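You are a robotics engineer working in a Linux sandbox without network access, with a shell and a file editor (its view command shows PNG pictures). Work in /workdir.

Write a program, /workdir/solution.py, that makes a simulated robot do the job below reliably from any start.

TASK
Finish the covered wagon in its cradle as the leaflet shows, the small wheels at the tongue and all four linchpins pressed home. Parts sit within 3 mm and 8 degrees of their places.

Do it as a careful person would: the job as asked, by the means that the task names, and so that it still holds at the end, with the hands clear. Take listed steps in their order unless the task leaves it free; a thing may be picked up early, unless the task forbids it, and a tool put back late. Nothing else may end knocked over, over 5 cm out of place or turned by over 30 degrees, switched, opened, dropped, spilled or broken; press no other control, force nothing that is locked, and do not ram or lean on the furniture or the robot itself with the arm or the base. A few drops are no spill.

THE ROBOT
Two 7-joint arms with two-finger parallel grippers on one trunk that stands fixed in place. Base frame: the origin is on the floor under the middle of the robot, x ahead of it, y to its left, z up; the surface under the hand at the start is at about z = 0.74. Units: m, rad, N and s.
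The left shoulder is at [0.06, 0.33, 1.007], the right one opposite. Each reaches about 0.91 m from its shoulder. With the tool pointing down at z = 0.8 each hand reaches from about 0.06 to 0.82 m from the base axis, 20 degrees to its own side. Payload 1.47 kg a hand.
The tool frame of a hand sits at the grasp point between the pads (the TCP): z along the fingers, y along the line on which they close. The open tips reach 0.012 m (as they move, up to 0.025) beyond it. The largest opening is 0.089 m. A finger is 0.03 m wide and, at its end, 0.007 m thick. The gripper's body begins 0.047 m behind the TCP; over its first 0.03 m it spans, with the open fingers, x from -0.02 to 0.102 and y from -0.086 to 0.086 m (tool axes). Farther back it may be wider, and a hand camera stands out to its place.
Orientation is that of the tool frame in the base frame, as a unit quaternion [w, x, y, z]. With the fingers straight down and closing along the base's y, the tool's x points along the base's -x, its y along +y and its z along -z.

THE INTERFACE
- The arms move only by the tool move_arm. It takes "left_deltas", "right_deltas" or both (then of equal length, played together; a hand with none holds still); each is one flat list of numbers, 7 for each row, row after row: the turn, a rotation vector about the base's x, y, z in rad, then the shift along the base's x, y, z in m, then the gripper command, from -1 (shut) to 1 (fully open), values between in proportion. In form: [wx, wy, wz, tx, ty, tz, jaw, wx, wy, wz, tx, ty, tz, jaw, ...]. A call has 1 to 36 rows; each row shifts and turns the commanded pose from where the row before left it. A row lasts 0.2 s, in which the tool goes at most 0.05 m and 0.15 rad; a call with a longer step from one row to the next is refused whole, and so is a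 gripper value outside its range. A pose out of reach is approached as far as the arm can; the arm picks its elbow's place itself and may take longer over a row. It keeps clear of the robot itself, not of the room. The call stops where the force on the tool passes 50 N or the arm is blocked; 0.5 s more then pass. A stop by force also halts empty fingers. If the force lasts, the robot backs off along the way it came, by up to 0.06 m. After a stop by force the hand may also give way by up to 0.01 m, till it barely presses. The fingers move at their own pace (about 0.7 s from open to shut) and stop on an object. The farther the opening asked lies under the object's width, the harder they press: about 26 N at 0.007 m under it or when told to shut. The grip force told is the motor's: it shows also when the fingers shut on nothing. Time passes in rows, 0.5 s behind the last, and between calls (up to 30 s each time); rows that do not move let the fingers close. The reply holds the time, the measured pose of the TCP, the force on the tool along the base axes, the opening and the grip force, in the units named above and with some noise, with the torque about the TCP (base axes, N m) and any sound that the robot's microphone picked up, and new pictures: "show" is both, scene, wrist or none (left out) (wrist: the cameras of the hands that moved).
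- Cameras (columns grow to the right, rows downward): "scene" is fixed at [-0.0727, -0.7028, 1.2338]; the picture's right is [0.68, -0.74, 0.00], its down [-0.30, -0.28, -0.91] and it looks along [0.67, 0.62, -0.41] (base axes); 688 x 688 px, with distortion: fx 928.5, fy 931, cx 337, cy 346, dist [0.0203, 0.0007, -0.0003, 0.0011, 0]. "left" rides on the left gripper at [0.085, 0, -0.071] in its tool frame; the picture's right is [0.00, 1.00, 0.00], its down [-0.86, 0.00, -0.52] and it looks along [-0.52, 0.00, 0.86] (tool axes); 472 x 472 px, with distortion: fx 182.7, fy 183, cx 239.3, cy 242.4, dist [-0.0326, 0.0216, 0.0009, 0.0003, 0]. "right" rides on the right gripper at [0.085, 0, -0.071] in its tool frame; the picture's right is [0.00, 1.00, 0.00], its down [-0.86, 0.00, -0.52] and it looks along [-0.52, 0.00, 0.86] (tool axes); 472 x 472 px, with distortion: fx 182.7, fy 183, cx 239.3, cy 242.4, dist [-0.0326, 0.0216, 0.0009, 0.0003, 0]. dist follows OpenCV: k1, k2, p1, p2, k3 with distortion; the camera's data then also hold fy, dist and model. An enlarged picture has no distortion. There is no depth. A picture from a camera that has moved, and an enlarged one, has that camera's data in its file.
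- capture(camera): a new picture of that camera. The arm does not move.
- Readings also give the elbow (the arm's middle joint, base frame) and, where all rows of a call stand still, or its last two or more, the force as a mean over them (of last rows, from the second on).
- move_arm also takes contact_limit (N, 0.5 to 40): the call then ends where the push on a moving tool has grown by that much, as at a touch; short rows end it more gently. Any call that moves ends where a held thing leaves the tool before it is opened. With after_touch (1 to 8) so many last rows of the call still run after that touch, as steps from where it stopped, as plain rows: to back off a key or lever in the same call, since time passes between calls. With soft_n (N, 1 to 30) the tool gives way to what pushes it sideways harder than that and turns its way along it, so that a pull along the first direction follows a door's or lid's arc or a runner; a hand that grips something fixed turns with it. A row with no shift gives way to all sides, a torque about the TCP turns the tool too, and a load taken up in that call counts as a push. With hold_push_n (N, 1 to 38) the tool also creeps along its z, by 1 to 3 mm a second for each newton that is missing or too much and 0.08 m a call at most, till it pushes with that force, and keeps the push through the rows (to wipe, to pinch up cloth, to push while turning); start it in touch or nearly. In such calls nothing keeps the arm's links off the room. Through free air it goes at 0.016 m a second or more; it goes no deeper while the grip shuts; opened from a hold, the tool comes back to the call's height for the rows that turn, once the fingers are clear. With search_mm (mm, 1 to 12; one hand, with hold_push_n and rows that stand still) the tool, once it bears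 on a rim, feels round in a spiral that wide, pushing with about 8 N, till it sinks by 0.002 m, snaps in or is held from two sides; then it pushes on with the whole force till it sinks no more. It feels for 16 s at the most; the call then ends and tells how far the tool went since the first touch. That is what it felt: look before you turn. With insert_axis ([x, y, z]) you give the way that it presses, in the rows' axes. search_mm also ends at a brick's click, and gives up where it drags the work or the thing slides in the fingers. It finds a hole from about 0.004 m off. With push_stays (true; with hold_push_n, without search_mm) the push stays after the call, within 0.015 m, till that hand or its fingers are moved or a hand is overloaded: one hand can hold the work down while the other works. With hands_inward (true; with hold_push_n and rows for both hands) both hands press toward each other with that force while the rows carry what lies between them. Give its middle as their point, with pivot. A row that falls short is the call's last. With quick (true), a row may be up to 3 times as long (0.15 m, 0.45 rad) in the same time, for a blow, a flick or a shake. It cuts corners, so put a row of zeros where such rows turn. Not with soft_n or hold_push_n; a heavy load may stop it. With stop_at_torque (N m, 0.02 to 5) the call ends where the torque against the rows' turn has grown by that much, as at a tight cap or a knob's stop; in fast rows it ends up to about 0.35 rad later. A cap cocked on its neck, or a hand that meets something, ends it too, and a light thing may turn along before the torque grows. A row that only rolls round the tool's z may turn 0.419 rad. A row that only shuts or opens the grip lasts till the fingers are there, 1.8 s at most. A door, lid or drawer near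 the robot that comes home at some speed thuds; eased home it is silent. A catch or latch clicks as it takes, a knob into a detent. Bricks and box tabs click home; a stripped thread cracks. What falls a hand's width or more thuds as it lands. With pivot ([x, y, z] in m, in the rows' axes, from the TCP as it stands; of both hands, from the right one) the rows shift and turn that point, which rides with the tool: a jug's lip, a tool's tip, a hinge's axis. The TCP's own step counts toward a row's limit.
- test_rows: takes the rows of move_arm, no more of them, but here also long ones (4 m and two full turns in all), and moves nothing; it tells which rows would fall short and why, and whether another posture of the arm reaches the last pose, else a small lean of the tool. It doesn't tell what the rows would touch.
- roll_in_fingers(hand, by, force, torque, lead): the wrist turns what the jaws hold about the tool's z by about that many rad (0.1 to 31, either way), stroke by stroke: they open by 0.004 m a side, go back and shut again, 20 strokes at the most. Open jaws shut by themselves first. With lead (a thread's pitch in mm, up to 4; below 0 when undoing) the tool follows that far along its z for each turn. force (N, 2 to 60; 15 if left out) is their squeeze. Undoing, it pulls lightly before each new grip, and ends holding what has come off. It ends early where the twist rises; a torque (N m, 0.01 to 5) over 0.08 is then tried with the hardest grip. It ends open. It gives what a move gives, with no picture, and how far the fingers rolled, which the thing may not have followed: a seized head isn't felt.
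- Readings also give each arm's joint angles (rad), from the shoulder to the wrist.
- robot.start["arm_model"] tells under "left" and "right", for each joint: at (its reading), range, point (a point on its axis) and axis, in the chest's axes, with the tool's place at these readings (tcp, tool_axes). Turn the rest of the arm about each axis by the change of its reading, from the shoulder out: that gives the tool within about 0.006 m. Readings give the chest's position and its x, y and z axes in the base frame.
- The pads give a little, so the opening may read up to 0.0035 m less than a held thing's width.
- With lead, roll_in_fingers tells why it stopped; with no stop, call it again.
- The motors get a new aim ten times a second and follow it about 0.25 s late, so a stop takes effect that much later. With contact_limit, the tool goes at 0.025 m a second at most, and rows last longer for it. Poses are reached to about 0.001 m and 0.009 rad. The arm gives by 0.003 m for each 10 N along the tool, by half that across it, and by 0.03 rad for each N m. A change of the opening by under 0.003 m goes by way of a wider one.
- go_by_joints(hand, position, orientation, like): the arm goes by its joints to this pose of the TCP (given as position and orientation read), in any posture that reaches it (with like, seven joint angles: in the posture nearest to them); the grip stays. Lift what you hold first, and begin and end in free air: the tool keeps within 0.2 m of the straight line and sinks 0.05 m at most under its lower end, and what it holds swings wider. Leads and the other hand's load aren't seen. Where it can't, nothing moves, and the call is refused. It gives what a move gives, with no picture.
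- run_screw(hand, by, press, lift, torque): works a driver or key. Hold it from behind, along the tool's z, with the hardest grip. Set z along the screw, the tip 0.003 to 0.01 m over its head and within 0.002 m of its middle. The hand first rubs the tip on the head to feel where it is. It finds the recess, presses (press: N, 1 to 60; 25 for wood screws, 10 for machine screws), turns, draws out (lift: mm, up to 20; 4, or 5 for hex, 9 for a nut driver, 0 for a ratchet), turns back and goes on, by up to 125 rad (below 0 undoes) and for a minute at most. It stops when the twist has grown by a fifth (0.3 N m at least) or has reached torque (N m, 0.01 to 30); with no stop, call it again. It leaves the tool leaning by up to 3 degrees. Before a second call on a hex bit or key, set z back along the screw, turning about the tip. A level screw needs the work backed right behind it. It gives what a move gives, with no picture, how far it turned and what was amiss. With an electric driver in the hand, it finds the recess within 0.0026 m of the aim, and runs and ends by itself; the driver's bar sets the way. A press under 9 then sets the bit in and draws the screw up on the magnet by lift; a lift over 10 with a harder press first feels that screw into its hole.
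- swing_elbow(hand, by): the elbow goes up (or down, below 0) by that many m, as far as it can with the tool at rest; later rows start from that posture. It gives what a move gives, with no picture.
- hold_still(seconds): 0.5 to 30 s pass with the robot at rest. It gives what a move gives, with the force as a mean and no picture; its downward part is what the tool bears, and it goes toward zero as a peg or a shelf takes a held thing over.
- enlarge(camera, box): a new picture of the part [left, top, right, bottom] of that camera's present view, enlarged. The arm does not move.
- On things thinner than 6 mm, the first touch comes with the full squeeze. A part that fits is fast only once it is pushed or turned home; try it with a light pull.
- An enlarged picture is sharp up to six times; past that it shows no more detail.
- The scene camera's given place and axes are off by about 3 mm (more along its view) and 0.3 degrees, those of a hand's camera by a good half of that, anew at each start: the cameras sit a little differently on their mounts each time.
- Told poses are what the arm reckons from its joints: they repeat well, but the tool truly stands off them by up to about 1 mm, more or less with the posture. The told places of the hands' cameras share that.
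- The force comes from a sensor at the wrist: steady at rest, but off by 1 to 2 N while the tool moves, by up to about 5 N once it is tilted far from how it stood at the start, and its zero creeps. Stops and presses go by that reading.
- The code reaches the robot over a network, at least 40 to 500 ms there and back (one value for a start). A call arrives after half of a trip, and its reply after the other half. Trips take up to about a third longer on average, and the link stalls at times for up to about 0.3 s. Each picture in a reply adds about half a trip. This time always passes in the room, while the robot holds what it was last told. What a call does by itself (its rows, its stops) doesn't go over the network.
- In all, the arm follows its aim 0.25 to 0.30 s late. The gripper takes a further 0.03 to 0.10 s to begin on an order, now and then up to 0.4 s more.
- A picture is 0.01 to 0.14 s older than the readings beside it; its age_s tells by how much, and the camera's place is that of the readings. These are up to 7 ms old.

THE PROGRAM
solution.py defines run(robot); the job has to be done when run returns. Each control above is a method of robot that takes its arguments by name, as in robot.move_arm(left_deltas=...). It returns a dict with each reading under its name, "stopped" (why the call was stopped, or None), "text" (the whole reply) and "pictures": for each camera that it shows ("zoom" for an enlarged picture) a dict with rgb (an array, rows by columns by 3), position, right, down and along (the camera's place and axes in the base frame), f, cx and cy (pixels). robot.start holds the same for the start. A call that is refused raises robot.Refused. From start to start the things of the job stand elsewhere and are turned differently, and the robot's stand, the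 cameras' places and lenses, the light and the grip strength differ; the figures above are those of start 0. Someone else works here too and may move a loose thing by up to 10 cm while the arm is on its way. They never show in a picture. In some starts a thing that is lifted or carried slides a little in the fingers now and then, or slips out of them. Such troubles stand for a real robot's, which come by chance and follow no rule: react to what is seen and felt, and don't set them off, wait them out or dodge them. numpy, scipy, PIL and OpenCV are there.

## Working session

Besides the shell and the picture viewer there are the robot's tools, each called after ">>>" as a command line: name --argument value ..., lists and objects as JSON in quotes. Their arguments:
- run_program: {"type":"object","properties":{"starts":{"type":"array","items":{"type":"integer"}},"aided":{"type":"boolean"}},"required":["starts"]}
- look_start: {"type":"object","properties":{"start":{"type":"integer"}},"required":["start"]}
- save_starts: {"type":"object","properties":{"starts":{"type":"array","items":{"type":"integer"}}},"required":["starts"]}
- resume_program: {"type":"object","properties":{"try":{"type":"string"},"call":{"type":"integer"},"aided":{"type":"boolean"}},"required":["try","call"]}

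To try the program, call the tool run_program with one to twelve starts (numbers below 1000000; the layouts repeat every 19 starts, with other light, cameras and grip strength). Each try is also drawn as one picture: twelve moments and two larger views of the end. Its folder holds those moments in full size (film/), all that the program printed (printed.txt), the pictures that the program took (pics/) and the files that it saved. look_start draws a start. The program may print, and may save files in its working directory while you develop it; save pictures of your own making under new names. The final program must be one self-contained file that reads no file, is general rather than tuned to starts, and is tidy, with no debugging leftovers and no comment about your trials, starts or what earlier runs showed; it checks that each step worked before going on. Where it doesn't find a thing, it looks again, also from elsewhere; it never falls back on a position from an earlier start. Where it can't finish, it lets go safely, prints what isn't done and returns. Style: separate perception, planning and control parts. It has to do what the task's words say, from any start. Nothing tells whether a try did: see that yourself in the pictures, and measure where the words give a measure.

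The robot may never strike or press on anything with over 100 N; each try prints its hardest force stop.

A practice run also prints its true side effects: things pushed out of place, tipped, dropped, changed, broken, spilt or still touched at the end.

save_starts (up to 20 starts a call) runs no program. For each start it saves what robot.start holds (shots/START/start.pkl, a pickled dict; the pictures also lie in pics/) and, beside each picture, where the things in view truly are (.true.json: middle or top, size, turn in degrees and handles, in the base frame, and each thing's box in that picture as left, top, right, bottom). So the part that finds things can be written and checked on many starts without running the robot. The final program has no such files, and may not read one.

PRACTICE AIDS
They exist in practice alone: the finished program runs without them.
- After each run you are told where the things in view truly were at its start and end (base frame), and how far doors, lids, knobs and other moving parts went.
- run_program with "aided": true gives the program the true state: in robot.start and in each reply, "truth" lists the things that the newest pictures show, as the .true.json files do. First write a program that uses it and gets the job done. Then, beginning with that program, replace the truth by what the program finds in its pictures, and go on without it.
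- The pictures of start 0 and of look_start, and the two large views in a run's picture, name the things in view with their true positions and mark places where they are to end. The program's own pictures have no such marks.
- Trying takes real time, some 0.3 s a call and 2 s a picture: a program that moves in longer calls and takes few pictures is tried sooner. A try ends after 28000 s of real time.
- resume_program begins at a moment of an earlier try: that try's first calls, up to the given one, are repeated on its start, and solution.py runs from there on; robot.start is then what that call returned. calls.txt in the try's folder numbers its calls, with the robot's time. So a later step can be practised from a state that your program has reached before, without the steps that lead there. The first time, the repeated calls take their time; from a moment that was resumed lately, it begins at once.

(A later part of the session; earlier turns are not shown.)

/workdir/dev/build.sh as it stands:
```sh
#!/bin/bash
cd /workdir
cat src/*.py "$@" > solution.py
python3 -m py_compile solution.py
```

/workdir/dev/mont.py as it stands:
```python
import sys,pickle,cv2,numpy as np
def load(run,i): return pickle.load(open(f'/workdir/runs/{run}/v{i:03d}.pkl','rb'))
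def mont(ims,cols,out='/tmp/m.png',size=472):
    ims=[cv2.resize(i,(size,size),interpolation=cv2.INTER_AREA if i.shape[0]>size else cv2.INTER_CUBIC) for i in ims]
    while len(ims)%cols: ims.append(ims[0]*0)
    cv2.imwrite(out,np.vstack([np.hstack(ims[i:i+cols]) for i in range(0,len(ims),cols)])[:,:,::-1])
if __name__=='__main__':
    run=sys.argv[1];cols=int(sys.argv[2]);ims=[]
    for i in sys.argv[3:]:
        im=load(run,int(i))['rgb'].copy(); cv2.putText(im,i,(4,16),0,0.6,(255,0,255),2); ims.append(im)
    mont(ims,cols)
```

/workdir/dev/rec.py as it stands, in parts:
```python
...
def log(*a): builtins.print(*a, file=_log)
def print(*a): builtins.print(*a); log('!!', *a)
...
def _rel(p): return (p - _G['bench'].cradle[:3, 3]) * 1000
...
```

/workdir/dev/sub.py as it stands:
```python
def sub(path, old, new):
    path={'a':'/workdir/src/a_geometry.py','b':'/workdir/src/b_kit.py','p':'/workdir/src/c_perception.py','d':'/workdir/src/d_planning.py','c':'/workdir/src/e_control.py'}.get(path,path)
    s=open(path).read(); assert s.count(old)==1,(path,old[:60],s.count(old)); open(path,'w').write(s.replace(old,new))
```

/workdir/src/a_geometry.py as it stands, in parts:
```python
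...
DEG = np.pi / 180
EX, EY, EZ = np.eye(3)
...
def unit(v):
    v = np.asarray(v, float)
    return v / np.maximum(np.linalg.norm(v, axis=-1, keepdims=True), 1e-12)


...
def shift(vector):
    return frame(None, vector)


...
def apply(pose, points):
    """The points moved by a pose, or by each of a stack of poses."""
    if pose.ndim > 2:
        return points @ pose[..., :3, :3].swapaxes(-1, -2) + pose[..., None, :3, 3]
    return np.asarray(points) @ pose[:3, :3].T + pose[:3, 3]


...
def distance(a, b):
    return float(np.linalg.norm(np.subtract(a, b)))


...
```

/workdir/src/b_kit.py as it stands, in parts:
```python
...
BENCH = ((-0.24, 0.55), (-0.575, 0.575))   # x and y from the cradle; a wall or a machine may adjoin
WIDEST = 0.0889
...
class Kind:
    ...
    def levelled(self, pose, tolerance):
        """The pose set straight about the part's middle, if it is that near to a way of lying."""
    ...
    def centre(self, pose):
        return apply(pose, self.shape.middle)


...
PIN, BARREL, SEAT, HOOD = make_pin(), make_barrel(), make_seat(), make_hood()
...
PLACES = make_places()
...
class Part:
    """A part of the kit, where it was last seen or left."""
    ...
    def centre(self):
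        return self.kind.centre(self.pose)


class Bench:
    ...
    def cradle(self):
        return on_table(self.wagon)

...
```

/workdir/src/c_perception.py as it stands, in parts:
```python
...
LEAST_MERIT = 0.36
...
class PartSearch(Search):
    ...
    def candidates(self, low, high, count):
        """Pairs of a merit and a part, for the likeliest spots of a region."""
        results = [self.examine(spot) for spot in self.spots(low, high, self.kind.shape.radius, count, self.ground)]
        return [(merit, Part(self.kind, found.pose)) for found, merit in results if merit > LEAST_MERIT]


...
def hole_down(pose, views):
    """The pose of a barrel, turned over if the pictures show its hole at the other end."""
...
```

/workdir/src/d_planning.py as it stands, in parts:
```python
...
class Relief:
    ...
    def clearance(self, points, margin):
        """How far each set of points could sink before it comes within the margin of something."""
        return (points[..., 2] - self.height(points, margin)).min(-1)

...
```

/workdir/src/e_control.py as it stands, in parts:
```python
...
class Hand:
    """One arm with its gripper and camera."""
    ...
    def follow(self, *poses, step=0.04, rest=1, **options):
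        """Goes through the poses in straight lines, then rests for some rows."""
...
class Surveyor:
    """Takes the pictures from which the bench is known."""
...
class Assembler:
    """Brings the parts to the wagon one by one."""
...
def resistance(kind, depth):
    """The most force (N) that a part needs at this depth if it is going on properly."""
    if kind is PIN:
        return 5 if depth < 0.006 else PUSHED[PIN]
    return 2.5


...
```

```bash
cd /workdir; for r in 013_start19 013_start32 014_start22 014_start26 015_start25 015_start27 015_start42; do echo $r; awk '/wheel \[call/{w=1} /linchpin \[call/{w=0} /barrel \[call/{w=0} w&&/True/' runs/$r/log.txt | cut -c1-250; done
```

```text
013_start19
 19.2:-0.1/0.2a0.6 18.6:-0.0/0.3a0.0 17.1:0.0/0.2a0.2 16.5:0.4/0.2a0.6 15.8:0.8/1.0a0.1 14.0:0.3/0.7 12.8:-0.3/0.3 9.2:0.2/0.2 5.5:-0.1/0.1 2.0:-0.2/0.1 0.0:-0.0/0.4 True lean1 cant-0 cam90 off [-0.3 -0.0  0.6]
 20.2:-0.0/0.6a0.7 18.6:-0.0/0.2a0.3 17.1:1.3/1.4a0.7 16.7:2.5/1.0a0.6 14.1:-0.5/1.4a0.9 13.8:0.7/0.7 10.3:-0.2/0.7 6.7:0.5/0.6 3.1:0.1/0.3 0.0:0.2/0.4 True lean-1 cant0 cam-91 off [ 0.6 -0.1  0.7]
 19.4:0.3/0.4a0.2 18.7:0.3/0.7a0.2 17.4:0.3/0.8a0.4 16.5:0.1/0.7a0.4 14.5:-0.0/0.6a0.4 13.6:0.7/0.7 10.1:0.4/0.5 6.8:-0.0/0.6 3.6:0.2/0.5 -0.6:0.3/0.5 True lean-5 cant0 cam90 off [-0.8 -0.6 -0.6]
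 21.0:0.2/0.0a1.3 20.1:0.0/0.1a0.2 18.9:0.0/0.1a0.5 17.0:0.0/0.1a0.6 16.5:0.7/0.2a0.2 14.5:0.4/0.7a0.3 13.5:-0.2/0.4 10.4:-0.2/0.2 6.6:-0.0/0.2 3.4:0.1/0.2 -0.0:0.2/0.0 True lean-0 cant-0 cam-89 off [-0.2 -0.0  0.1]
013_start32
 19.7:-0.2/0.4a0.4 18.9:-0.0/0.3a0.1 17.7:-0.3/0.9a0.3 16.6:-0.4/0.7a0.3 15.0:-0.0/0.4a0.3 13.8:-0.5/0.0 10.5:0.1/0.4 7.1:0.1/0.4 3.4:-0.1/0.4 -0.2:-0.0/0.3 True lean0 cant0 cam90 off [0.6 0.2 0.2]
 20.0:-0.2/0.2a0.5 19.1:-0.6/0.4a0.7 18.0:-0.5/0.8a0.6 16.9:1.1/0.8a0.5 14.7:-0.3/0.8a0.6 13.5:-0.2/0.4 10.4:-0.2/0.7 6.7:-0.9/0.5 3.4:-0.5/0.4 -0.4:-0.4/0.4 True lean7 cant0 cam-91 off [0.4 0.4 0.5]
 19.6:-0.0/0.2a0.7 18.8:0.1/0.4a0.6 17.3:0.1/0.3a0.6 17.5:-0.1/0.2a0.8 16.2:-0.3/0.4a0.8 15.2:0.2/0.1a0.5 13.8:-0.0/0.4 10.4:-0.1/0.5 7.2:-0.0/0.5 3.8:-0.1/0.1 -0.9:0.0/0.1 True lean1 cant-1 cam-90 off [ 0.3 -0.9 -0.2]
 19.7:0.1/0.3a0.6 18.7:0.0/0.3a0.5 17.1:0.2/0.2a0.5 16.0:0.3/0.2a0.6 15.1:0.1/0.3a0.3 13.6:0.2/0.1 10.4:0.2/0.2 6.4:0.1/0.4 3.3:-0.2/0.6 -0.3:0.4/0.2 True lean-15 cant15 cam-89 off [-0.6 -0.3 -0.1]
014_start22
 21.5:0.0/0.3a0.9 20.3:0.3/0.4a0.1 19.4:0.1/0.4a0.3 18.0:0.0/0.5a0.5 16.9:-0.1/0.4a0.2 15.0:0.2/0.4a0.4 14.5:0.1/0.6 13.0:-0.1/0.5 9.1:0.2/0.3 5.5:0.4/0.5 2.2:0.1/0.4 0.2:0.0/0.3 True lean-0 cant-0 cam-90 off [-0.5 -0.2 -0.2]
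 19.5:0.2/0.2a0.4 19.6:0.3/0.1a0.8 19.2:-0.1/0.5a0.7 18.4:-0.2/0.3a1.0 17.8:-0.0/0.2a0.4 16.0:0.0/0.8a0.8 14.6:-0.0/0.6 13.8:0.3/0.2 9.7:0.2/0.4 6.7:-0.0/0.7 3.0:-0.1/0.1 -0.3:0.3/1.0 True lean-0 cant0 cam-91 off [ 0.5  0.3 -0.1]
 20.3:-0.1/0.2a0.2 18.7:-0.1/0.2a0.3 17.4:-0.0/0.1a0.2 16.8:-0.2/0.3a0.5 15.9:0.8/0.6a0.1 13.8:0.3/1.0 10.2:-1.0/1.3 6.5:-0.3/0.8 3.3:-0.4/1.0 -0.1:0.0/0.1 True lean-7 cant-0 cam-90 off [-0.5 -0.1  0.8]
 19.5:0.1/0.4a0.2 18.9:0.1/0.4a0.7 17.5:0.1/0.3a0.6 15.8:0.4/0.1a0.4 14.9:0.3/0.2 13.6:0.4/0.1 10.6:0.3/0.0 6.6:0.3/0.2 3.1:-0.0/0.6 -0.3:0.1/0.1 True lean15 cant15 cam-89 off [-0.3 -0.3 -0.2]
014_start26
 19.9:0.1/0.1a0.4 18.4:0.2/0.8a0.2 17.1:-0.0/0.6a0.4 16.1:0.1/0.3a0.1 14.5:-0.0/0.3a0.4 13.4:0.2/0.4 10.1:-0.1/0.3 6.8:-0.3/0.3 3.4:0.2/0.4 0.1:0.2/0.6 True lean0 cant0 cam90 off [-0.0 -0.1  0.5]
 20.4:0.1/0.2a0.5 18.7:0.5/0.3a0.5 17.2:0.1/0.5a0.4 16.3:1.0/0.6a0.2 15.4:0.3/0.2a0.2 14.0:0.3/0.2 10.4:0.3/0.4 6.6:0.2/0.0 3.5:0.2/0.3 -0.0:0.4/0.2 True lean8 cant-0 cam90 off [0.2 0.0 0.1]
 20.6:-0.1/0.5a0.6 18.4:-0.3/0.2a0.6 18.3:0.4/0.4a0.2 16.3:-0.2/0.6a0.3 15.7:0.0/0.3a0.4 14.1:-0.2/0.2 13.2:0.1/0.4 9.2:-0.3/0.2 6.1:-0.2/0.3 2.4:-0.1/0.3 -0.2:0.1/0.3 True lean-8 cant1 cam90 off [-0.4 -0.2  0.7]
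 19.7:0.3/0.3a0.3 19.1:0.5/0.2a0.3 17.4:0.4/0.4a0.5 15.7:0.2/0.4a0.2 14.6:-0.0/0.3 13.8:0.3/0.3 10.4:0.4/0.1 6.9:0.4/0.3 3.3:0.2/0.1 -0.1:0.4/0.4 True lean27 cant-15 cam-95 off [-0.2 -0.1 -0.1]
015_start25
 19.8:-0.2/0.1a0.8 18.4:-0.4/0.0a0.8 17.6:-0.5/0.2a0.4 16.3:0.0/0.3a0.4 15.5:1.5/0.8a0.1 13.5:-0.1/0.9 11.0:-0.4/0.4 7.0:-0.7/0.3 3.2:-0.6/0.2 -0.3:0.0/0.5 True lean1 cant0 cam90 off [-0.2  0.3  0.6]
 19.6:-0.1/0.1a0.6 18.0:-0.0/0.4a0.6 17.2:-0.0/0.5a0.1 17.0:0.1/0.8a0.3 14.4:-0.1/0.6a0.7 13.9:-0.0/1.0 10.6:0.1/1.6 7.1:-0.1/0.6 2.9:-0.4/0.8 -0.3:0.0/0.6 True lean-0 cant-0 cam-91 off [0.1 0.3 0.1]
 20.2:-0.2/0.2a0.4 18.7:0.1/0.2a0.4 16.9:0.1/0.3a0.4 16.1:0.0/0.1a0.2 15.0:0.1/0.4a0.4 14.3:0.5/1.0 12.8:-0.0/0.9 8.9:-0.1/0.7 5.8:-0.2/0.3 2.2:0.0/0.1 -0.2:-0.1/0.1 True lean0 cant0 cam-90 off [-0.8 -0.2  0.4]
 19.2:0.1/0.3a0.6 18.5:-0.1/0.1a0.4 17.2:-0.1/0.2a0.4 16.7:0.5/0.5a0.4 15.4:0.9/0.5a0.3 14.5:1.9/1.0 11.9:-0.6/1.1 9.1:0.3/1.2 5.4:0.1/1.1 1.7:0.1/0.7 0.4:-0.4/0.5 -0.6:-0.3/0.3 True lean0 cant0 cam-89 off [ 0.0 -0.6  1.0]
015_start27
 21.1:-0.2/0.2a0.5 19.7:0.0/0.1a0.7 18.0:0.1/0.3a0.2 17.3:0.1/0.3a0.4 16.0:0.5/0.6a0.5 13.9:0.1/1.0a0.8 10.7:-0.0/0.3 7.2:-0.1/0.4 3.5:0.2/0.5 0.3:0.2/0.6 0.3:-0.0/0.7 -1.1:0.1/0.2 True lean0 cant0 cam90 off [-0.2  1.1 -0.1]
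 20.0:-0.0/0.1a0.3 18.9:0.1/0.1a0.5 17.3:0.1/0.1a0.1 16.4:-0.1/0.3a0.3 15.0:0.1/0.1a0.2 13.8:-0.1/0.0 10.3:0.1/0.2 6.9:0.1/0.2 3.4:-0.0/0.2 -0.3:-0.0/0.1 True lean-7 cant0 cam-91 off [-0.2  0.3 -0.1]
 19.9:-0.1/0.3a0.4 18.3:0.3/0.3a0.2 17.6:-0.0/0.1a0.5 16.4:0.5/0.3a0.2 15.0:-0.1/0.6a0.5 13.8:-0.0/0.4 10.0:-0.1/0.1 6.8:-0.1/0.4 3.0:-0.0/0.3 -0.4:-0.1/0.5 True lean0 cant-0 cam-90 off [ 0.5 -0.4  0.7]
 19.6:0.2/0.1a0.5 18.0:0.0/0.1a0.7 17.3:0.1/0.1a0.4 15.9:0.0/0.1a0.4 14.8:0.3/0.1 13.4:0.1/0.3 10.1:0.3/0.2 6.7:0.0/0.3 3.1:0.5/0.6 0.4:0.2/0.1 -0.6:0.0/0.0 True lean14 cant1 cam-90 off [-0.2 -0.6  0.1]
015_start42
 19.5:-0.2/0.2a0.8 18.3:-0.0/0.1a0.0 17.5:-0.3/0.6a0.5 16.3:-0.1/0.4a0.1 15.3:-0.3/0.4a0.2 14.3:0.1/0.4 12.2:-0.1/0.5 8.8:-0.2/0.4 5.4:-0.1/0.2 2.3:-0.2/0.4 -0.3:-0.1/0.2 True lean0 cant0 cam89 off [ 0.4  0.3 -0.5]
 21.3:0.0/0.4a1.2 19.8:0.0/0.3a0.6 19.0:0.7/0.2a0.3 18.6:2.4/0.9a0.4 15.6:-0.4/0.6a0.6 15.0:0.5/0.5 13.9:0.3/0.6 10.1:0.4/0.5 6.9:0.3/0.7 3.0:0.3/1.1 -0.4:0.2/0.7 True lean-3 cant-0 cam-90 off [0.0 0.4 0.3]
 20.0:-0.1/0.2a0.5 19.2:-0.2/0.3a0.5 17.7:0.0/0.4a0.4 17.9:-0.2/0.7a0.9 16.5:0.0/0.4a0.7 15.4:-0.1/0.8a0.7 14.5:-0.1/0.2 13.2:-0.0/0.7 9.7:0.1/0.6 5.8:-0.2/0.8 2.5:-0.3/0.8 -0.2:0.1/0.5 True lean5 cant-0 cam-90 off [-0.6 -0.2 -0.1]
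 19.8:-0.3/0.4a0.4 18.6:-0.3/0.3a0.8 18.1:-0.2/0.2a0.2 16.5:-0.1/0.1a0.8 15.3:-0.2/0.4a0.3 14.5:-0.2/0.4 12.9:0.1/0.3 9.3:-0.1/0.3 5.8:-0.2/0.1 2.0:0.5/0.2 -0.2:0.2/0.4 True lean14 cant14 cam-89 off [ 0.5 -0.2  0.0]
```

```bash
cd /workdir; sed -n '/left rear wheel \[call/,/left front linchpin \[call/p' runs/015_start42/log.txt | cut -c1-260
```

```text
left rear wheel [call 156, 378s] right c0.1 short14 lean0 cant0 cam90 held [-4.0  0.0 15.1] at [ 26.4 165.5  35.6]
  again [50, 51] m0.70 [-0.4  1.5  2.4][-0.0  0.0 -0.0] low10.1 tw0
  held 52 s0.48 L609 [ 0.1 -0.0 -0.3][-0.1  0.2 -0.2]
  body [53] s0.64 L108 [0.8 1.9 1.2][ 0.2  0.1 -0.9] #174
  held 54 s0.45 L609 [-0.1 -0.0  0.0][ 0.0 -0.0  0.2]
  body [53, 55] s0.51 L118 [0.7 2.4 0.9][ 0.3 -0.1 -1.3] #177
 21.4:0.3/0.4a1.1 20.4:0.2/0.4a0.1 18.4:0.3/0.6a0.6 18.2:0.2/0.5a0.8 17.5:0.9/0.5a0.6 17.1:2.7/1.2a0.1 False lean-1 cant-0 cam-91 off [ -0.3 -17.1  -0.1]
  held 56 s0.46 L609 [-0.0 -0.0  0.0][-0.0  0.0  0.0]
  body [57] s0.54 L315 [0.8 3.1 1.5][ 2.0 -0.0 -1.0] #188
 21.5:0.2/0.1a0.8 21.4:0.2/0.4a0.8 19.7:0.2/0.4a0.4 19.0:2.5/1.1a0.3 18.5:3.1/1.4a0.5 False lean-2 cant-0 cam-91 off [ -0.0 -18.5  -0.0]
  held 58 s0.46 L609 [-0.0  0.0 -0.0][ 0.0 -0.1 -0.0]
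  body [59] s0.57 L327 [0.8 3.3 1.6][ 2.1 -0.0 -0.6] #198
 19.9:0.4/0.3a0.2 19.8:0.5/0.1a1.5 19.3:1.7/0.3a0.5 18.8:3.1/0.5a0.3 False lean-2 cant-0 cam-91 off [  0.3 -18.8  -0.5]
  held 60 s0.47 L609 [ 0.0  0.0 -0.0][-0.0 -0.0 -0.0]
  body [61] s0.52 L324 [1.1 3.8 1.9][ 2.9 -0.2  0.4] #207
 21.3:0.0/0.4a1.2 19.8:0.0/0.3a0.6 19.0:0.7/0.2a0.3 18.6:2.4/0.9a0.4 15.6:-0.4/0.6a0.6 15.0:0.5/0.5 13.9:0.3/0.6 10.1:0.4/0.5 6.9:0.3/0.7 3.0:0.3/1.1 -0.4:0.2/0.7 True lean-3 cant-0 cam-90 off [0.0 0.4 0.3]
  body [62] s0.60 L618 [1.0 1.3 1.0][-0.3  0.1  0.8] #227
  mounted left rear wheel 62 s0.57 p0.64 L386 [ -0.1 -11.7  -0.4][ 0.5  0.2 -0.9]
 11.1:0.0/0.2 7.1:0.0/0.4 2.4:0.0/0.5 1.4:0.0/0.2 0.1:0.3/0.3 -1.0:0.1/0.1 -1.8:1.0/0.4 -2.2:3.2/0.6  body [63] s0.57 L702 [0.9 1.7 0.6][ 0.1 -0.0  1.0] #241
  mounted left rear wheel 63 s0.49 p0.53 L314 [-0.1 -0.3 -0.4][ 0.1  0.2 -0.8]
left front linchpin [call 241, 542s] right c2.7 short0 lean-7 cant0 cam16 held [-9.5  0.0 26.1] at [  74.0 -287.5   22.5]
```

```bash
cd /workdir; for r in 012_start9 013_start19 013_start31 013_start32 014_start22 014_start26 015_start25 015_start27 015_start42; do echo -n "$r: "; awk '/\[call/{k=$1" "$2" "$3; n=split(k,a," "); if (k ~ /wheel/) t="W"; else if (k ~ /linchpin/) t="P"; else if (k ~ /barrel/) t="B"; else if (k ~ /seat/) t="S"; else t="H"} /again/{match($0,/low[-0-9.]+/); printf "%s%s ", t, substr($0,RSTART+3,RLENGTH-3)}' runs/$r/log.txt; echo; done
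```

```text
012_start9: W9.1 W9.0 P8.2 P0.0 W9.3 W8.9 P9.0 P9.3 B-0.0 B-0.6 S-1.0 H8.7 
013_start19: W8.7 W8.4 P-0.7 P9.2 W8.8 W8.6 P9.7 P7.9 B1.0 B-1.4 S-0.8 H-0.5 
013_start31: W8.9 W9.6 W9.3 P0.4 P8.3 W8.5 W8.6 P8.9 P11.4 B0.6 B0.3 B-0.1 S-0.9 H-0.7 
013_start32: W9.1 W9.5 P0.3 P8.2 W8.4 W8.6 P8.4 P8.5 P9.4 P9.0 P9.1 P-0.8 B-0.4 B9.0 S-0.7 H8.5 
014_start22: W9.6 W9.1 P8.2 P8.5 W8.7 W8.3 P9.1 P9.1 B-0.0 B0.3 S-1.3 H-1.3 H-0.2 
014_start26: W8.5 W8.4 P8.4 P9.0 W9.5 W10.0 P0.2 P29.9 P12.2 P11.2 B0.4 B0.7 B-0.1 S-0.5 H-0.5 
015_start25: W9.9 W9.9 P8.7 P8.3 W9.3 W9.5 P0.7 P10.3 P-1.8 P0.3 P0.7 B9.7 B0.5 S-0.5 H0.0 
015_start27: W9.3 W8.8 P9.5 P-0.0 W9.4 W8.5 P-0.3 P12.2 B-1.2 B-0.8 S-1.0 S-1.7 H-0.6 H H-1.1 H-2.1 
015_start42: W10.5 W10.1 P9.7 P9.8 W9.1 W9.9 P10.4 P9.2 B0.9 B9.9 S1.0 S0.2 H0.2 
```

```bash
cd /workdir; grep -n -B3 -A22 "sits badly" runs/015_start25/log.txt | cut -c1-220; cat dev/ro.py
```

```text
85-  body [81] s0.63 L499 [0.2 0.5 0.2][ 0.0  0.1 -0.4] #428
86-  held 82 s0.69 L50 [-0.0  0.0 -0.1][-0.1 -0.8 -0.2]
87-  body [81, 83] s0.62 L977 [0.2 0.5 0.2][ 0.0  0.1 -0.4] #431
88:!! right rear linchpin: the linchpin sits badly in the fingers
89-  REFUSED 434 go_by_joints it found no way there; nothing moved [0.37, 0.04, 0.0, 2.44, 0.58, 0.96, 0.75] [0.12, 0.4, -0.0, 2.06, 1.29, 1.11, -2.36]
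90-  body [84, 85, 86, 87] s0.49 L6294 [ 0.9 -0.7  0.8][-0.0 -0.2 -0.4] #452
91-  mounted left front wheel 84 s0.44 p0.62 L851 [ 0.1 -2.7 -0.2][-0.2  0.5  0.3]
92-  mounted left rear wheel 84 s0.50 p0.72 L1009 [-0.2 -1.3 -0.6][-0.0 -0.1  0.2]
93-  mounted left front linchpin 84 s0.43 p0.92 L128 [0.1 0.1 0.2][-0.3 -0.1 -0.1]
94-  mounted left rear linchpin 84 s0.48 p0.94 L123 [ 0.1  0.1 -0.1][-0.3 -0.5 -0.1]
95-  mounted right front wheel 84 s0.39 p0.62 L863 [ 0.0  0.7 -0.7][ 0.3 -0.3  0.4]
96-  mounted right rear wheel 84 s0.45 p0.73 L1068 [-0.3  1.0 -1.0][ 0.4 -0.2 -0.1]
97-  mounted right front linchpin 84 s0.48 p0.94 L122 [-0.1 -0.1 -0.8][ 0.9 -0.4 -0.0]
98-PARTS 88 103 se[-50 437  18]t0 ho[ -59 -414   30]t0 ba[ 142 -256   14]t0 li[-149  100    6]t90 ba[-48 279  23]t0
99-right rear linchpin [call 484, 1075s] left c11.3 short7 lean52 cant-0 cam-133 held [-7.3  0.0 28.0] at [-149.2  100.1    6.0]
100-  again [104, 105] m0.81 [0.9 1.5 0.7][ 0.0 -0.0 -1.1] low0.7 tw1
101-  held 106 s0.45 L78 [ 0.1  0.0 -0.0][-0.4 -0.6  0.3]
102-  body [107] s0.65 L399 [ 0.9 -0.1  0.7][-0.2  0.1 -0.3] #504
103-  held 108 s0.40 L78 [ 0.0 -0.0 -0.1][-0.7  0.0  0.5]
104-  body [107, 109] s0.62 L642 [ 1.0 -0.1  0.6][-0.2 -0.0 -0.3] #507
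105- 16.1:0.0/0.1a0.5 14.9:-0.1/0.2a0.7 13.6:0.2/0.3a0.1 12.3:0.1/0.1a0.1 11.4:0.6/0.4a0.1 10.0:1.2/0.1 8.5:2.0/0.9 6.9:2.0/0.7 5.5:3.1/0.2 4.4:4.1/0.9 3.3:5.5/1.8 0.9:5.9/1.8 -0.2:5.5/0.8SNAP -1.6:6.3/0.9 -1.8:6.8/1.2 -
106-  body [110] s0.59 L354 [ 1.5 -0.2  1.1][-0.3  0.0 -0.0] #529
107-  mounted right rear linchpin 110 s0.74 p0.73 L50 [ 0.1  0.1 -0.3][ 0.0  0.1 -0.0]
108-left barrel [call 529, 1190s] left c0.2 short0 lean0 cant-0 cam-15 held [ 0.0  0.0 15.9] at [-48.4 278.7  23.0]
109-  again [111, 112] m0.53 [-0.2  1.2  0.7][ 0.0 -0.0 -1.5] low9.7 tw2
110-  held 113 s0.43 L233 [0.0 0.1 0.1][ 0.3  0.1 -0.0]
"""helpers on recorded runs (rec.py)"""
import sys,pickle,cv2,numpy as np,glob
src=''.join(open(f).read() for f in sorted(glob.glob('/workdir/src/*.py')))
exec(compile(src,'sol','exec'))
from mont import mont
np.set_printoptions(precision=2, suppress=True, linewidth=200)
def rawv(run,n): return pickle.load(open(f'/workdir/runs/{run}/v{n:03d}.pkl','rb'))
def V(run,n):
    r=rawv(run,n)
    if 'mount' not in r:
        k=0 if (r['offset'][0,3]<0 or n==0) else 2
        c=rawv(run,k); r['mount']=inverse(c['tool'])@camera_pose(c['picture'])@rawv(run,k+1)['offset']
    v=View(r['picture'],r['tool'],r['mount'],r['opening'],r['white']); v.raw=r['picture']['rgb']; v.number=n; return v
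def cases(run): return pickle.load(open(f'/workdir/runs/{run}/cases.pkl','rb'))
def B(s):
    b=Bench(s['wagon']); b.furniture={[LEAFLET,BOARDS[-1],BOARDS[1]][i]:p for i,p in s['furniture']}
    b.loose=[Part(KINDS[i],p) for i,p in s['loose']]; b.mounted={PLACES[i]:p for i,p in s['mounted'].items()}; return b
def over(v,items,size=None,gain=1.0,screens=()):
    im=np.clip(v.raw.astype(float)*gain,0,255).astype(np.uint8).copy(); k=1
    if size: k=size/len(im); im=cv2.resize(im,(size,size),interpolation=cv2.INTER_CUBIC)
    for shape,pose,col in items:
        e=Edges(shape,pose,v,screens,0)
        for p in e.pixels: cv2.circle(im,tuple(np.round(((p+0.5)*k-0.5)*16).astype(int)),14,col,-1,cv2.LINE_AA,4)
    cv2.putText(im,str(v.number),(4,22),0,0.8,(255,0,255),2)
    return im
def d6(a,b,c=np.zeros(3),R=np.eye(3)):
    return str(R.T @ (apply(a, c) - apply(b, c)) * 1000) + str(R.T @ rotation_between(b, a) / DEG)
```

```bash
cd /workdir; grep -n -B6 -A12 "slipped" runs/*/log.txt | cut -c1-230 | head -70; n=$(grep -o "STOP [0-9]*" runs/015_start27/log.txt | head -1 | cut -d' ' -f2); echo $n; grep -n -E "^ *($((n-4))|$((n-3))|$((n-2))|$((n-1))|$n|$((n+1)))\b" runs/015_start27/calls.txt | cut -c1-300
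```

```text
runs/015_start27/log.txt-130- 9.7:0.1/0.3a0.3 8.6:0.2/0.3a0.2 7.5:0.1/0.3a0.4 6.3:-0.0/0.3a0.5 5.3:0.0/0.2a0.7 3.2:-0.0/0.3 1.2:-0.1/0.1 0.0:-0.0/0.1 True lean4 cant-0 cam-0 off [-0.6 -0.4  0.0]
runs/015_start27/log.txt-131-  body [126] s0.61 L697 [-0.3  0.3 -0.7][0.1 0.2 0.1] #602
runs/015_start27/log.txt-132-  mounted seat 126 s0.50 p0.83 L379 [-0.0 -0.3 -0.6][-0.0 -0.7  0.1]
runs/015_start27/log.txt-133-hood [call 602, 1237s] right c2.0 short0 lean17 cant-7 cam45 held [0.7 0.0 8.0] at [  29.8 -356.9   37.5]
runs/015_start27/log.txt-134-  again [127, 128] m0.76 [ 0.0  0.1 -0.3][ 0.6  0.3 -0.0] low-0.6 tw1
runs/015_start27/log.txt-135-  STOP 615 go_by_joints stopped (right hand): the held thing left the tool; the commanded pose is now the measured one
runs/015_start27/log.txt:136:!! hood: the hood slipped out of the fingers
runs/015_start27/log.txt-137-  body [129, 130, 131, 132] s0.55 L5600 [1.4 0.3 0.1][ 0.1 -0.0  0.1] #626
runs/015_start27/log.txt-138-  mounted left front wheel 129 s0.46 p0.66 L781 [-0.0 -1.4 -0.6][-0.2 -0.2 -0.3]
runs/015_start27/log.txt-139-  mounted left rear wheel 129 s0.50 p0.73 L988 [-0.2 -1.1 -0.9][-0.3  0.2 -0.1]
runs/015_start27/log.txt-140-  mounted left front linchpin 129 s0.55 p0.91 L135 [-0.2  0.1 -0.7][-0.7  0.2 -0.0]
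runs/015_start27/log.txt-141-  mounted left rear linchpin 129 s0.57 p0.94 L113 [ 0.0  0.2 -0.8][-0.1 -0.1 -0.0]
runs/015_start27/log.txt-142-  mounted right front wheel 129 s0.44 p0.65 L749 [-0.2  1.2 -0.5][ 0.3 -0.0  0.1]
runs/015_start27/log.txt-143-  mounted right rear wheel 129 s0.52 p0.73 L998 [ 0.0  0.5 -1.0][ 0.5  0.2 -0.2]
runs/015_start27/log.txt-144-  mounted right front linchpin 129 s0.55 p0.96 L117 [-0.1 -0.1 -0.6][-0.0  0.1  0.1]
runs/015_start27/log.txt-145-  mounted right rear linchpin 129 s0.57 p0.96 L117 [ 0.1 -0.2 -0.8][ 1.1 -0.1  0.0]
runs/015_start27/log.txt-146-  mounted left barrel 129 s0.48 p0.80 L951 [-0.5 -0.2 -0.2][ 0.0  0.0 -0.2]
runs/015_start27/log.txt-147-  mounted right barrel 129 s0.49 p0.78 L931 [ 0.4 -0.1 -0.2][ 0.3 -0.1  0.3]
runs/015_start27/log.txt-148-  mounted seat 129 s0.42 p0.90 L1405 [-0.0 -0.4 -0.1][-0.3  0.3 -0.0]
615
611:611 833.5 s move_arm
612:612 835.0 s move_arm
613:613 836.3 s move_arm
614:614 837.5 s move_arm
615:615 840.2 s go_by_joints
616:616 843.1 s go_by_joints
```

```bash
cd /workdir/dev; cat > /tmp/ed.py <<'E'
from sub import sub
sub('c','''        for count in range(30):
            error = apply(goal, nose) - apply(hand.pose, nose)''','''        for count in range(40):
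            error = apply(goal, nose) - apply(hand.pose, nose)''')
sub('c','''            if push > resistance(place.kind, depth):
                return left < 0.002 or (place.kind is PIN and depth > 0.006)
            if left + overrun < 0.0003:
                return True
            step = min(0.0012 if depth < 0.004 else 0.002 if way[2] < -0.5 else 0.0035, left + overrun + 0.0002)
            if np.linalg.norm(side) > 0.7:
                aside = 0.00015 * side * (yielded < 0.003)
                yielded += np.linalg.norm(aside)
            else:
''','''            blocked = push > resistance(place.kind, depth)
            if left + overrun < 0.0003 or blocked and (left < 0.002 or place.kind is PIN and depth > 0.006):
                return True
            step = min(0.0012 if depth < 0.004 else 0.002 if way[2] < -0.5 else 0.0035, left + overrun + 0.0002)
            if np.linalg.norm(side) > 0.7 and yielded < 0.0025:
                aside, step = (0.00045 * unit(side), -0.0002) if blocked else (0.00015 * side, step)
                yielded += np.linalg.norm(aside)
            elif blocked:
                break
            else:
''')
sub('b','''    """A part of the kit, where it was last seen or left."""

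    def __init__(self, kind, pose):
        self.kind, self.pose = kind, pose
''','''    """A part of the kit, where it was last seen or left, and how well it was seen there (0 to 1)."""

    def __init__(self, kind, pose, merit=1.0):
        self.kind, self.pose, self.merit = kind, pose, merit
''')
sub('p','''LEAST_MERIT = 0.36
''','''LEAST_MERIT, SURE_MERIT = 0.36, 0.45
''')
sub('p','''        """Pairs of a merit and a part, for the likeliest spots of a region."""''','''        """The parts that may lie at the likeliest spots of a region."""''')
sub('p','''[(merit, Part(self.kind, found.pose)) for found''','''[Part(self.kind, found.pose, merit) for found''')
sub('p','''def find_parts(bench, ground, views):
    """The parts that are not on the wagon yet, as many of them as the views show."""
    low, high = (bench.cradle[:3, 3] + (*corner, z) for corner, z in zip(np.transpose(BENCH), (0.006, 0.135)))
    high[0] = low[0] + 0.56
''','''def grounded(kind, pose, ground, tolerance):
    """The pose put down on the ground, if it is that near to it."""
    gap = ground.clearance(apply(pose, kind.points), 0)
    return shift(-gap * EZ) @ pose if abs(gap) < tolerance else pose


def find_parts(bench, ground, views):
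    """The parts that are not on the wagon yet, as many of them as the views show."""
    low, high = (bench.cradle[:3, 3] + (*corner, z) for corner, z in zip(np.transpose(BENCH), (0.006, 0.135)))
    low[0], high[0] = low[0] - 0.01, low[0] + 0.56
''')
sub('p','''candidates(low - 0.01 * EX, high, alike + 4)''','''candidates(low, high, alike + max(4, len(views) // 4))''')
sub('p','''    doubts = {part: sum(other.kind is part.kind and distance(other.centre, part.centre) < 0.012
                        for other in bench.phantoms) for _, part in candidates}
    for _, part in sorted(candidates, key=lambda pair: 0.15 * doubts[pair[1]] - pair[0]):
''','''    for part, phantom in itertools.product(candidates, bench.phantoms):
        part.merit -= 0.15 * (phantom.kind is part.kind and distance(phantom.centre, part.centre) < 0.012)
    for part in sorted(candidates, key=lambda part: -part.merit):
''')
sub('p','''            gap = ground.clearance(apply(part.pose, part.kind.points), 0)
            part.pose = shift(-gap * EZ) @ part.pose if abs(gap) < 0.005 else part.pose
''','''            part.pose = grounded(part.kind, part.pose, ground, 0.005)
''')
sub('p','''    return kind.levelled(hole_down(pose, views) if kind is BARREL else pose, 3 * DEG)
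''','''    pose = kind.levelled(hole_down(pose, views) if kind is BARREL else pose, 3 * DEG)
    return grounded(kind, pose, ground, 0.0025)
''')
sub('c','''while some are missing it looks again from elsewhere."""''','''while some are missing or doubtful it looks again from elsewhere."""''')
sub('c','''            if len(bench.loose) + len(bench.mounted) == len(PLACES):
''','''            if sum(part.merit > SURE_MERIT for part in bench.loose) + len(bench.mounted) == len(PLACES):
''')
E
python3 /tmp/ed.py; cat t_surv.py; grep -n "candidates" *.py | head
```

```text
from ro import *
import time
def job(a):
    run,i=a;c=cases(run)[i];b=B(c['bench']);vs=[V(run,n) for n in c['views']]
    ground=Relief(b.cradle,b.things(loose=False));got=[];orig=PartSearch.candidates
    def cand(self,low,high,count):
        res=[self.examine(s) for s in self.spots(low,high,self.kind.shape.radius,count,self.ground)]
        r=[(m,Part(self.kind,f.pose)) for f,m in res if f];got.extend((m,p,k) for k,(m,p) in enumerate(r));return [x for x in r if x[0]>LEAST_MERIT]
    PartSearch.candidates=cand;t=time.time();parts=find_parts(b,ground,vs);PartSearch.candidates=orig
    o=f"{run[4:]} v{c['views'][0]}-{c['views'][-1]} n{len(parts)+len(b.mounted)} "
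    for k in KINDS:
        T=[f'{m*100:.0f}'+(f'#{r}' if r>=sum(q.kind.paint==k.paint for q in parts) else '') for m,p,r in got if p.kind is k and p in parts];F=[m for m,p,r in got if p.kind is k and p not in parts and not any(overlap(q,p) for q in parts)]
        if T or F: o+=f" {k.name[:2]} {','.join(T)}/{max(F,default=0)*100:.0f}"
    for p in parts:
        old=[P for k,P in c['out'] if KINDS[k] is p.kind and distance(p.kind.centre(P),p.centre)<0.005 and p.kind.twist(P,p.pose)<0.3]
        if not old: o+=f' NEW {p.kind.name[:2]}{((p.centre-b.cradle[:3,3])*1e3).round()}t{angle(p.pose[:3,2],EZ)/DEG:.0f}'
    return o+f' {time.time()-t:.0f}s'
if __name__=='__main__':
    from multiprocessing import Pool
    runs=sys.argv[1:] or sorted(d.split('/')[-1] for d in glob.glob('/workdir/runs/0*') if d.split('/')[-1]>='012')
    jobs=[(r,i) for r in runs for i in [i for i,c in enumerate(cases(r)) if c['f']=='parts'][:4 if '23' not in r else 2]]
    for o in Pool(2).imap(job,jobs): print(o,flush=True)
t_surv.py:5:    ground=Relief(b.cradle,b.things(loose=False));got=[];orig=PartSearch.candidates
t_surv.py:9:    PartSearch.candidates=cand;t=time.time();parts=find_parts(b,ground,vs);PartSearch.candidates=origTraceback (most recent call last):
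  File "/tmp/ed.py", line 1, in <module>
    from sub import sub
ModuleNotFoundError: No module named 'sub'
```

```bash
cd /workdir/dev; python3 - < /tmp/ed.py && python3 - <<'E'
from sub import sub
sub('t_surv.py','return [x for x in r if x[0]>LEAST_MERIT]','return [x[1] for x in r if x[0]>LEAST_MERIT]')
sub('t_surv.py','r=[(m,Part(self.kind,f.pose)) for','r=[(m,Part(self.kind,f.pose,m)) for')
E
cat > drop.py <<'E'


# ---- development only: lets go of some parts on the way, to practise the recovery ----
_DROPS = {}
_put_on, _swing_to, _look_in = Assembler.put_on, Hand.swing_to, Surveyor.look_in_hand
def _drop(hand, where):
    _G['armed'] = None
    log('DROP', hand.part.kind.name, where, _rel(hand.part.kind.centre(hand.pose @ hand.grasp.held[0])))
    jaw = min(1, 2 * (hand.width + 0.012) / WIDEST - 1)
    hand.robot.move_arm(**{f"{hand.name}_deltas": [0, 0, 0, 0, 0, 0, jaw] * 4})
    hand.follow(rest=4)
def put_on(self, hand, place, short):
    if not _DROPS:
        key = round(float(hand.robot.start['left_position'][0]), 4)
        _DROPS.update(_PLAN.get(key, _PLAN[None]), done=None)
    _G['armed'] = _DROPS.pop(place.name, None)
    if _G['armed'] == 'lift': _drop(hand, 'lift')
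    return _put_on(self, hand, place, short)
def swing_to(self, joints, splits=2):
    if isinstance(_G.get('armed'), float) and self.grasp:
        _swing_to(self, self.joints + _G['armed'] * (joints - self.joints))
        _drop(self, 'mid')
    return _swing_to(self, joints, splits)
def look_in_hand(self, hand):
    if _G.get('armed'): _drop(hand, 'over')
    return _look_in(self, hand)
Assembler.put_on, Hand.swing_to, Surveyor.look_in_hand = put_on, swing_to, look_in_hand
E
python3 - <<'E'
import pickle
for s in range(19):
    try:
        d=pickle.load(open(f'/workdir/shots/{s}/start.pkl','rb')); print(s, round(float(d['left_position'][0]),4), end='; ')
    except Exception as e: print(s,e)
E
export OMP_NUM_THREADS=1 OPENBLAS_NUM_THREADS=1; timeout 500 python3 t_surv.py 015_start25 015_start27 015_start42
```

```text
0 0.349; 1 0.3454; 2 0.4211; 3 0.4088; 4 0.3454; 5 0.3658; 6 0.3819; 7 0.3817; 8 0.3446; 9 0.4162; 10 0.3951; 11 0.4175; 12 0.3663; 13 0.4494; 14 0.4076; 15 0.5163; 16 0.3982; 17 0.3784; 18 0.3373; start25 v4-19 n12  ho 75/38 se 77/11 la 62,55/-4 sm 60,57/2 ba 58,69/2 li 74,53,66,52/8 23s
start25 v88-103 n12  ho 69/13 se 71/0 ba 68,50/7 li 65/60 18s
start27 v4-19 n12  ho 74#2/31 se 70/8 la 64,61/-3 sm 61,58/3 ba 67,72/31 li 73,68,74,62/11 22s
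start27 v104-119 n12  ho 74#1/25 se 70/2 16s
start27 v133-148 n12  ho 71#1/30 NEW ho[ 155. -367.   27.]t90 7s
start27 v155-170 n12  ho 70/29 6s
start42 v4-19 n12  ho 73/28 se 70#4/6 la 58,56/-5 sm 58,58/0 ba 57,55/-5 li 56,68,56,69/11 NEW li[ 49. 206.  23.]t0 23s
start42 v4-35 n12  ho 71/29 se 74/-4 la 53,54/18 sm 55,53/12 ba 60,69/30 li 56,57,72,75/-0 53s
```

```bash
cd /workdir/dev; cat > plan1.py <<'E'
_PLAN = {None: {},
 0.3951: {"left front wheel": 0.5, "right rear linchpin": 0.5, "left barrel": 'over'},
 0.4175: {"left rear wheel": 'lift', "left front linchpin": 'over', "seat": 0.5},
 0.3784: {"right rear wheel": 'over', "right barrel": 0.6, "hood": 'over'}}
E
cd /workdir; dev/build.sh dev/rec.py dev/drop.py dev/plan1.py
```

```text
(no output)
```

>>> run_program --starts '[10,11,17]'

```text
start 10: the program ran to its end; ended at 1351 s after 753 calls; force stops 0; side effects: none; picture: runs/016_start10/film.png
truly, at the start (base frame, m): small wagon wheel middle [0.515, 0.178, 0.772], turned 11.0 degrees; large wagon wheel middle [0.603, 0.194, 0.777], turned -170.0 degrees; water barrel middle [0.542, 0.112, 0.754], turned 176.0 degrees; wagon seat middle [0.447, 0.347, 0.765], turned 121.0 degrees; small wagon wheel middle [0.485, -0.155, 0.772], turned -2.0 degrees; large wagon wheel middle [0.575, -0.155, 0.777], turned -180.0 degrees; water barrel middle [0.368, -0.242, 0.754], turned -75.0 degrees; wagon hood middle [0.378, -0.119, 0.77], turned -36.0 degrees; linchpin middle [0.498, 0.306, 0.755], turned -177.0 degrees; linchpin middle [0.52, 0.312, 0.762], turned 24.0 degrees; linchpin middle [0.476, -0.252, 0.762], turned 143.0 degrees; linchpin middle [0.637, -0.193, 0.753], turned 36.0 degrees; wagon body middle [0.539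, 0.015, 0.803], turned -90.0 degrees; wagon cradle middle [0.55, 0.015, 0.781], turned -90.0 degrees; seat and wheel board middle [0.55, 0.255, 0.753], turned -80.0 degrees; hood and wheel board middle [0.532, -0.225, 0.753], turned -90.0 degrees
truly, at the end (base frame, m): small wagon wheel middle [0.5, 0.054, 0.784], turned 180.0 degrees; large wagon wheel middle [0.595, 0.053, 0.789], turned 180.0 degrees; water barrel middle [0.632, 0.001, 0.822], turned -129.0 degrees; wagon seat middle [0.486, 0.014, 0.826], turned -90.0 degrees; small wagon wheel middle [0.5, -0.025, 0.784], turned 0.0 degrees; large wagon wheel middle [0.595, -0.025, 0.789], turned 179.0 degrees; water barrel middle [0.632, 0.028, 0.822], turned 121.0 degrees; wagon hood middle [0.556, 0.014, 0.851], turned 90.0 degrees; linchpin middle [0.595, 0.068, 0.795], turned -168.0 degrees; linchpin middle [0.5, 0.068, 0.79], turned 100.0 degrees; linchpin middle [0.5, -0.039, 0.79], turned 113.0 degrees; linchpin middle [0.595, -0.039, 0.795], turned 8.0 degrees
left front wheel: the small wheel slipped out of the fingers
right rear linchpin: the linchpin slipped out of the fingers
left barrel: the barrel slipped out of the fingers

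start 11: the program ran to its end; ended at 1586 s after 1003 calls; force stops 0; side effects: none; picture: runs/016_start11/film.png
truly, at the start (base frame, m): small wagon wheel middle [0.383, 0.117, 0.772], turned -8.0 degrees; large wagon wheel middle [0.472, 0.103, 0.777], turned 171.0 degrees; water barrel middle [0.257, -0.052, 0.754], turned 134.0 degrees; wagon seat middle [0.384, 0.233, 0.767], turned -164.0 degrees; small wagon wheel middle [0.382, -0.21, 0.772], turned -2.0 degrees; large wagon wheel middle [0.472, -0.21, 0.777], turned -179.0 degrees; water barrel middle [0.368, -0.261, 0.763], turned 179.0 degrees; wagon hood middle [0.644, -0.329, 0.77], turned 164.0 degrees; linchpin middle [0.439, 0.268, 0.762], turned 153.0 degrees; linchpin middle [0.518, 0.218, 0.762], turned -176.0 degrees; linchpin middle [0.316, -0.269, 0.753], turned 25.0 degrees; linchpin middle [0.478, -0.24, 0.755], turned 1.0 degrees; wagon body middle [0.439, -0.035, 0.803], turned -90.0 degrees; seat and wheel board middle [0.442, 0.178, 0.753], turned -99.0 degrees; wagon cradle middle [0.45, -0.035, 0.781], turned -90.0 degrees; hood and wheel board middle [0.43, -0.28, 0.753], turned -90.0 degrees
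truly, at the end (base frame, m): small wagon wheel middle [0.4, -0.075, 0.784], turned 0.0 degrees; large wagon wheel middle [0.494, 0.004, 0.789], turned 1.0 degrees; water barrel middle [0.532, -0.049, 0.822], turned 134.0 degrees; wagon seat middle [0.43, 0.074, 0.761], turned -107.0 degrees; small wagon wheel middle [0.399, 0.004, 0.784], turned -180.0 degrees; large wagon wheel middle [0.494, -0.074, 0.789], turned -180.0 degrees; water barrel middle [0.531, -0.021, 0.822], turned 48.0 degrees; wagon hood middle [0.644, -0.329, 0.77], turned 164.0 degrees; linchpin middle [0.399, 0.018, 0.79], turned 81.0 degrees; linchpin middle [0.4, -0.089, 0.79], turned 127.0 degrees; linchpin middle [0.495, -0.089, 0.795], turned 129.0 degrees; linchpin middle [0.494, 0.018, 0.795], turned 137.0 degrees
truly, parts that move: mitre lock knob turns from 0 (shut) to 120 (open) degrees: -0 at the start, -0 to -0 on the way, -0 at the end; mitre gauge head turns from 0 (shut) to 60 (open) degrees: -0 at the start, -0 to -0 on the way, -0 at the end
left rear wheel: the large wheel slipped out of the fingers
left front linchpin: the linchpin slipped out of the fingers
Looking round: no free way for the left arm
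left barrel: the right arm was stopped: stopped in row 5 (right hand): the force on the tool changed by as much as was asked; the commanded pose now lies on the row's line, as far along as the tool got
seat: the seat slipped out of the fingers
seat: no seat was found that can be brought
Looking round: no free way for the left arm
seat: no seat was found that can be brought
seat: no seat was found that can be brought
seat: no seat was found that can be brought
Looking round: no free way for the right arm
seat: no seat was found that can be brought
seat: no seat was found that can be brought
seat: no seat was found that can be brought
Looking round: no free way for the left arm
Not done: seat, hood

start 17: the program ran to its end; ended at 1561 s after 921 calls; force stops 0; side effects: none; picture: runs/016_start17/film.png
truly, at the start (base frame, m): small wagon wheel middle [0.432, 0.19, 0.772], turned 2.0 degrees; large wagon wheel middle [0.522, 0.19, 0.777], turned 179.0 degrees; water barrel middle [0.544, 0.128, 0.754], turned -6.0 degrees; wagon seat middle [0.325, 0.145, 0.758], turned 25.0 degrees; small wagon wheel middle [0.437, -0.137, 0.772], turned 6.0 degrees; large wagon wheel middle [0.527, -0.135, 0.777], turned -180.0 degrees; water barrel middle [0.372, -0.219, 0.754], turned 106.0 degrees; wagon hood middle [0.598, -0.292, 0.777], turned 83.0 degrees; linchpin middle [0.481, 0.219, 0.762], turned -124.0 degrees; linchpin middle [0.607, 0.222, 0.753], turned -49.0 degrees; linchpin middle [0.391, -0.272, 0.753], turned 10.0 degrees; linchpin middle [0.515, -0.193, 0.765], turned -89.0 degrees; wagon body middle [0.489, 0.015, 0.803], turned -90.0 degrees; hood and wheel board middle [0.487, -0.206, 0.753], turned -89.0 degrees; wagon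 cradle middle [0.5, 0.015, 0.781], turned -90.0 degrees; seat and wheel board middle [0.48, 0.26, 0.753], turned -90.0 degrees
truly, at the end (base frame, m): small wagon wheel middle [0.45, -0.024, 0.784], turned 0.0 degrees; large wagon wheel middle [0.545, -0.024, 0.789], turned 0.0 degrees; water barrel middle [0.582, 0.0, 0.822], turned -97.0 degrees; wagon seat middle [0.437, 0.015, 0.826], turned -90.0 degrees; small wagon wheel middle [0.45, 0.055, 0.784], turned 180.0 degrees; large wagon wheel middle [0.545, 0.054, 0.789], turned -179.0 degrees; water barrel middle [0.582, 0.029, 0.822], turned 175.0 degrees; wagon hood middle [0.506, 0.014, 0.851], turned 90.0 degrees; linchpin middle [0.45, -0.039, 0.79], turned -98.0 degrees; linchpin middle [0.45, 0.068, 0.79], turned 101.0 degrees; linchpin middle [0.545, 0.068, 0.795], turned -59.0 degrees; linchpin middle [0.545, -0.039, 0.795], turned -121.0 degrees
truly, parts that move: mitre lock knob turns from 0 (shut) to 120 (open) degrees: -0 at the start, -0 to -0 on the way, -0 at the end; mitre gauge head turns from 0 (shut) to 60 (open) degrees: -0 at the start, -0 to -0 on the way, -0 at the end
right rear wheel: the large wheel slipped out of the fingers
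right rear linchpin: the linchpin slipped out of the fingers
right barrel: the barrel slipped out of the fingers
hood: the hood slipped out of the fingers
hood: the wagon does not show clearly
hood: the wagon does not show clearly
hood: the wagon does not show clearly
hood: the wagon does not show clearly
hood: the wagon does not show clearly
hood: the wagon does not show clearly
hood: the wagon does not show clearly
hood: the wagon does not show clearly
hood: the wagon does not show clearly
hood: the wagon does not show clearly
hood: the wagon does not show clearly
hood: the wagon does not show clearly
hood: the wagon does not show clearly
hood: the wagon does not show clearly
hood: the wagon does not show clearly
Not done: hood
```

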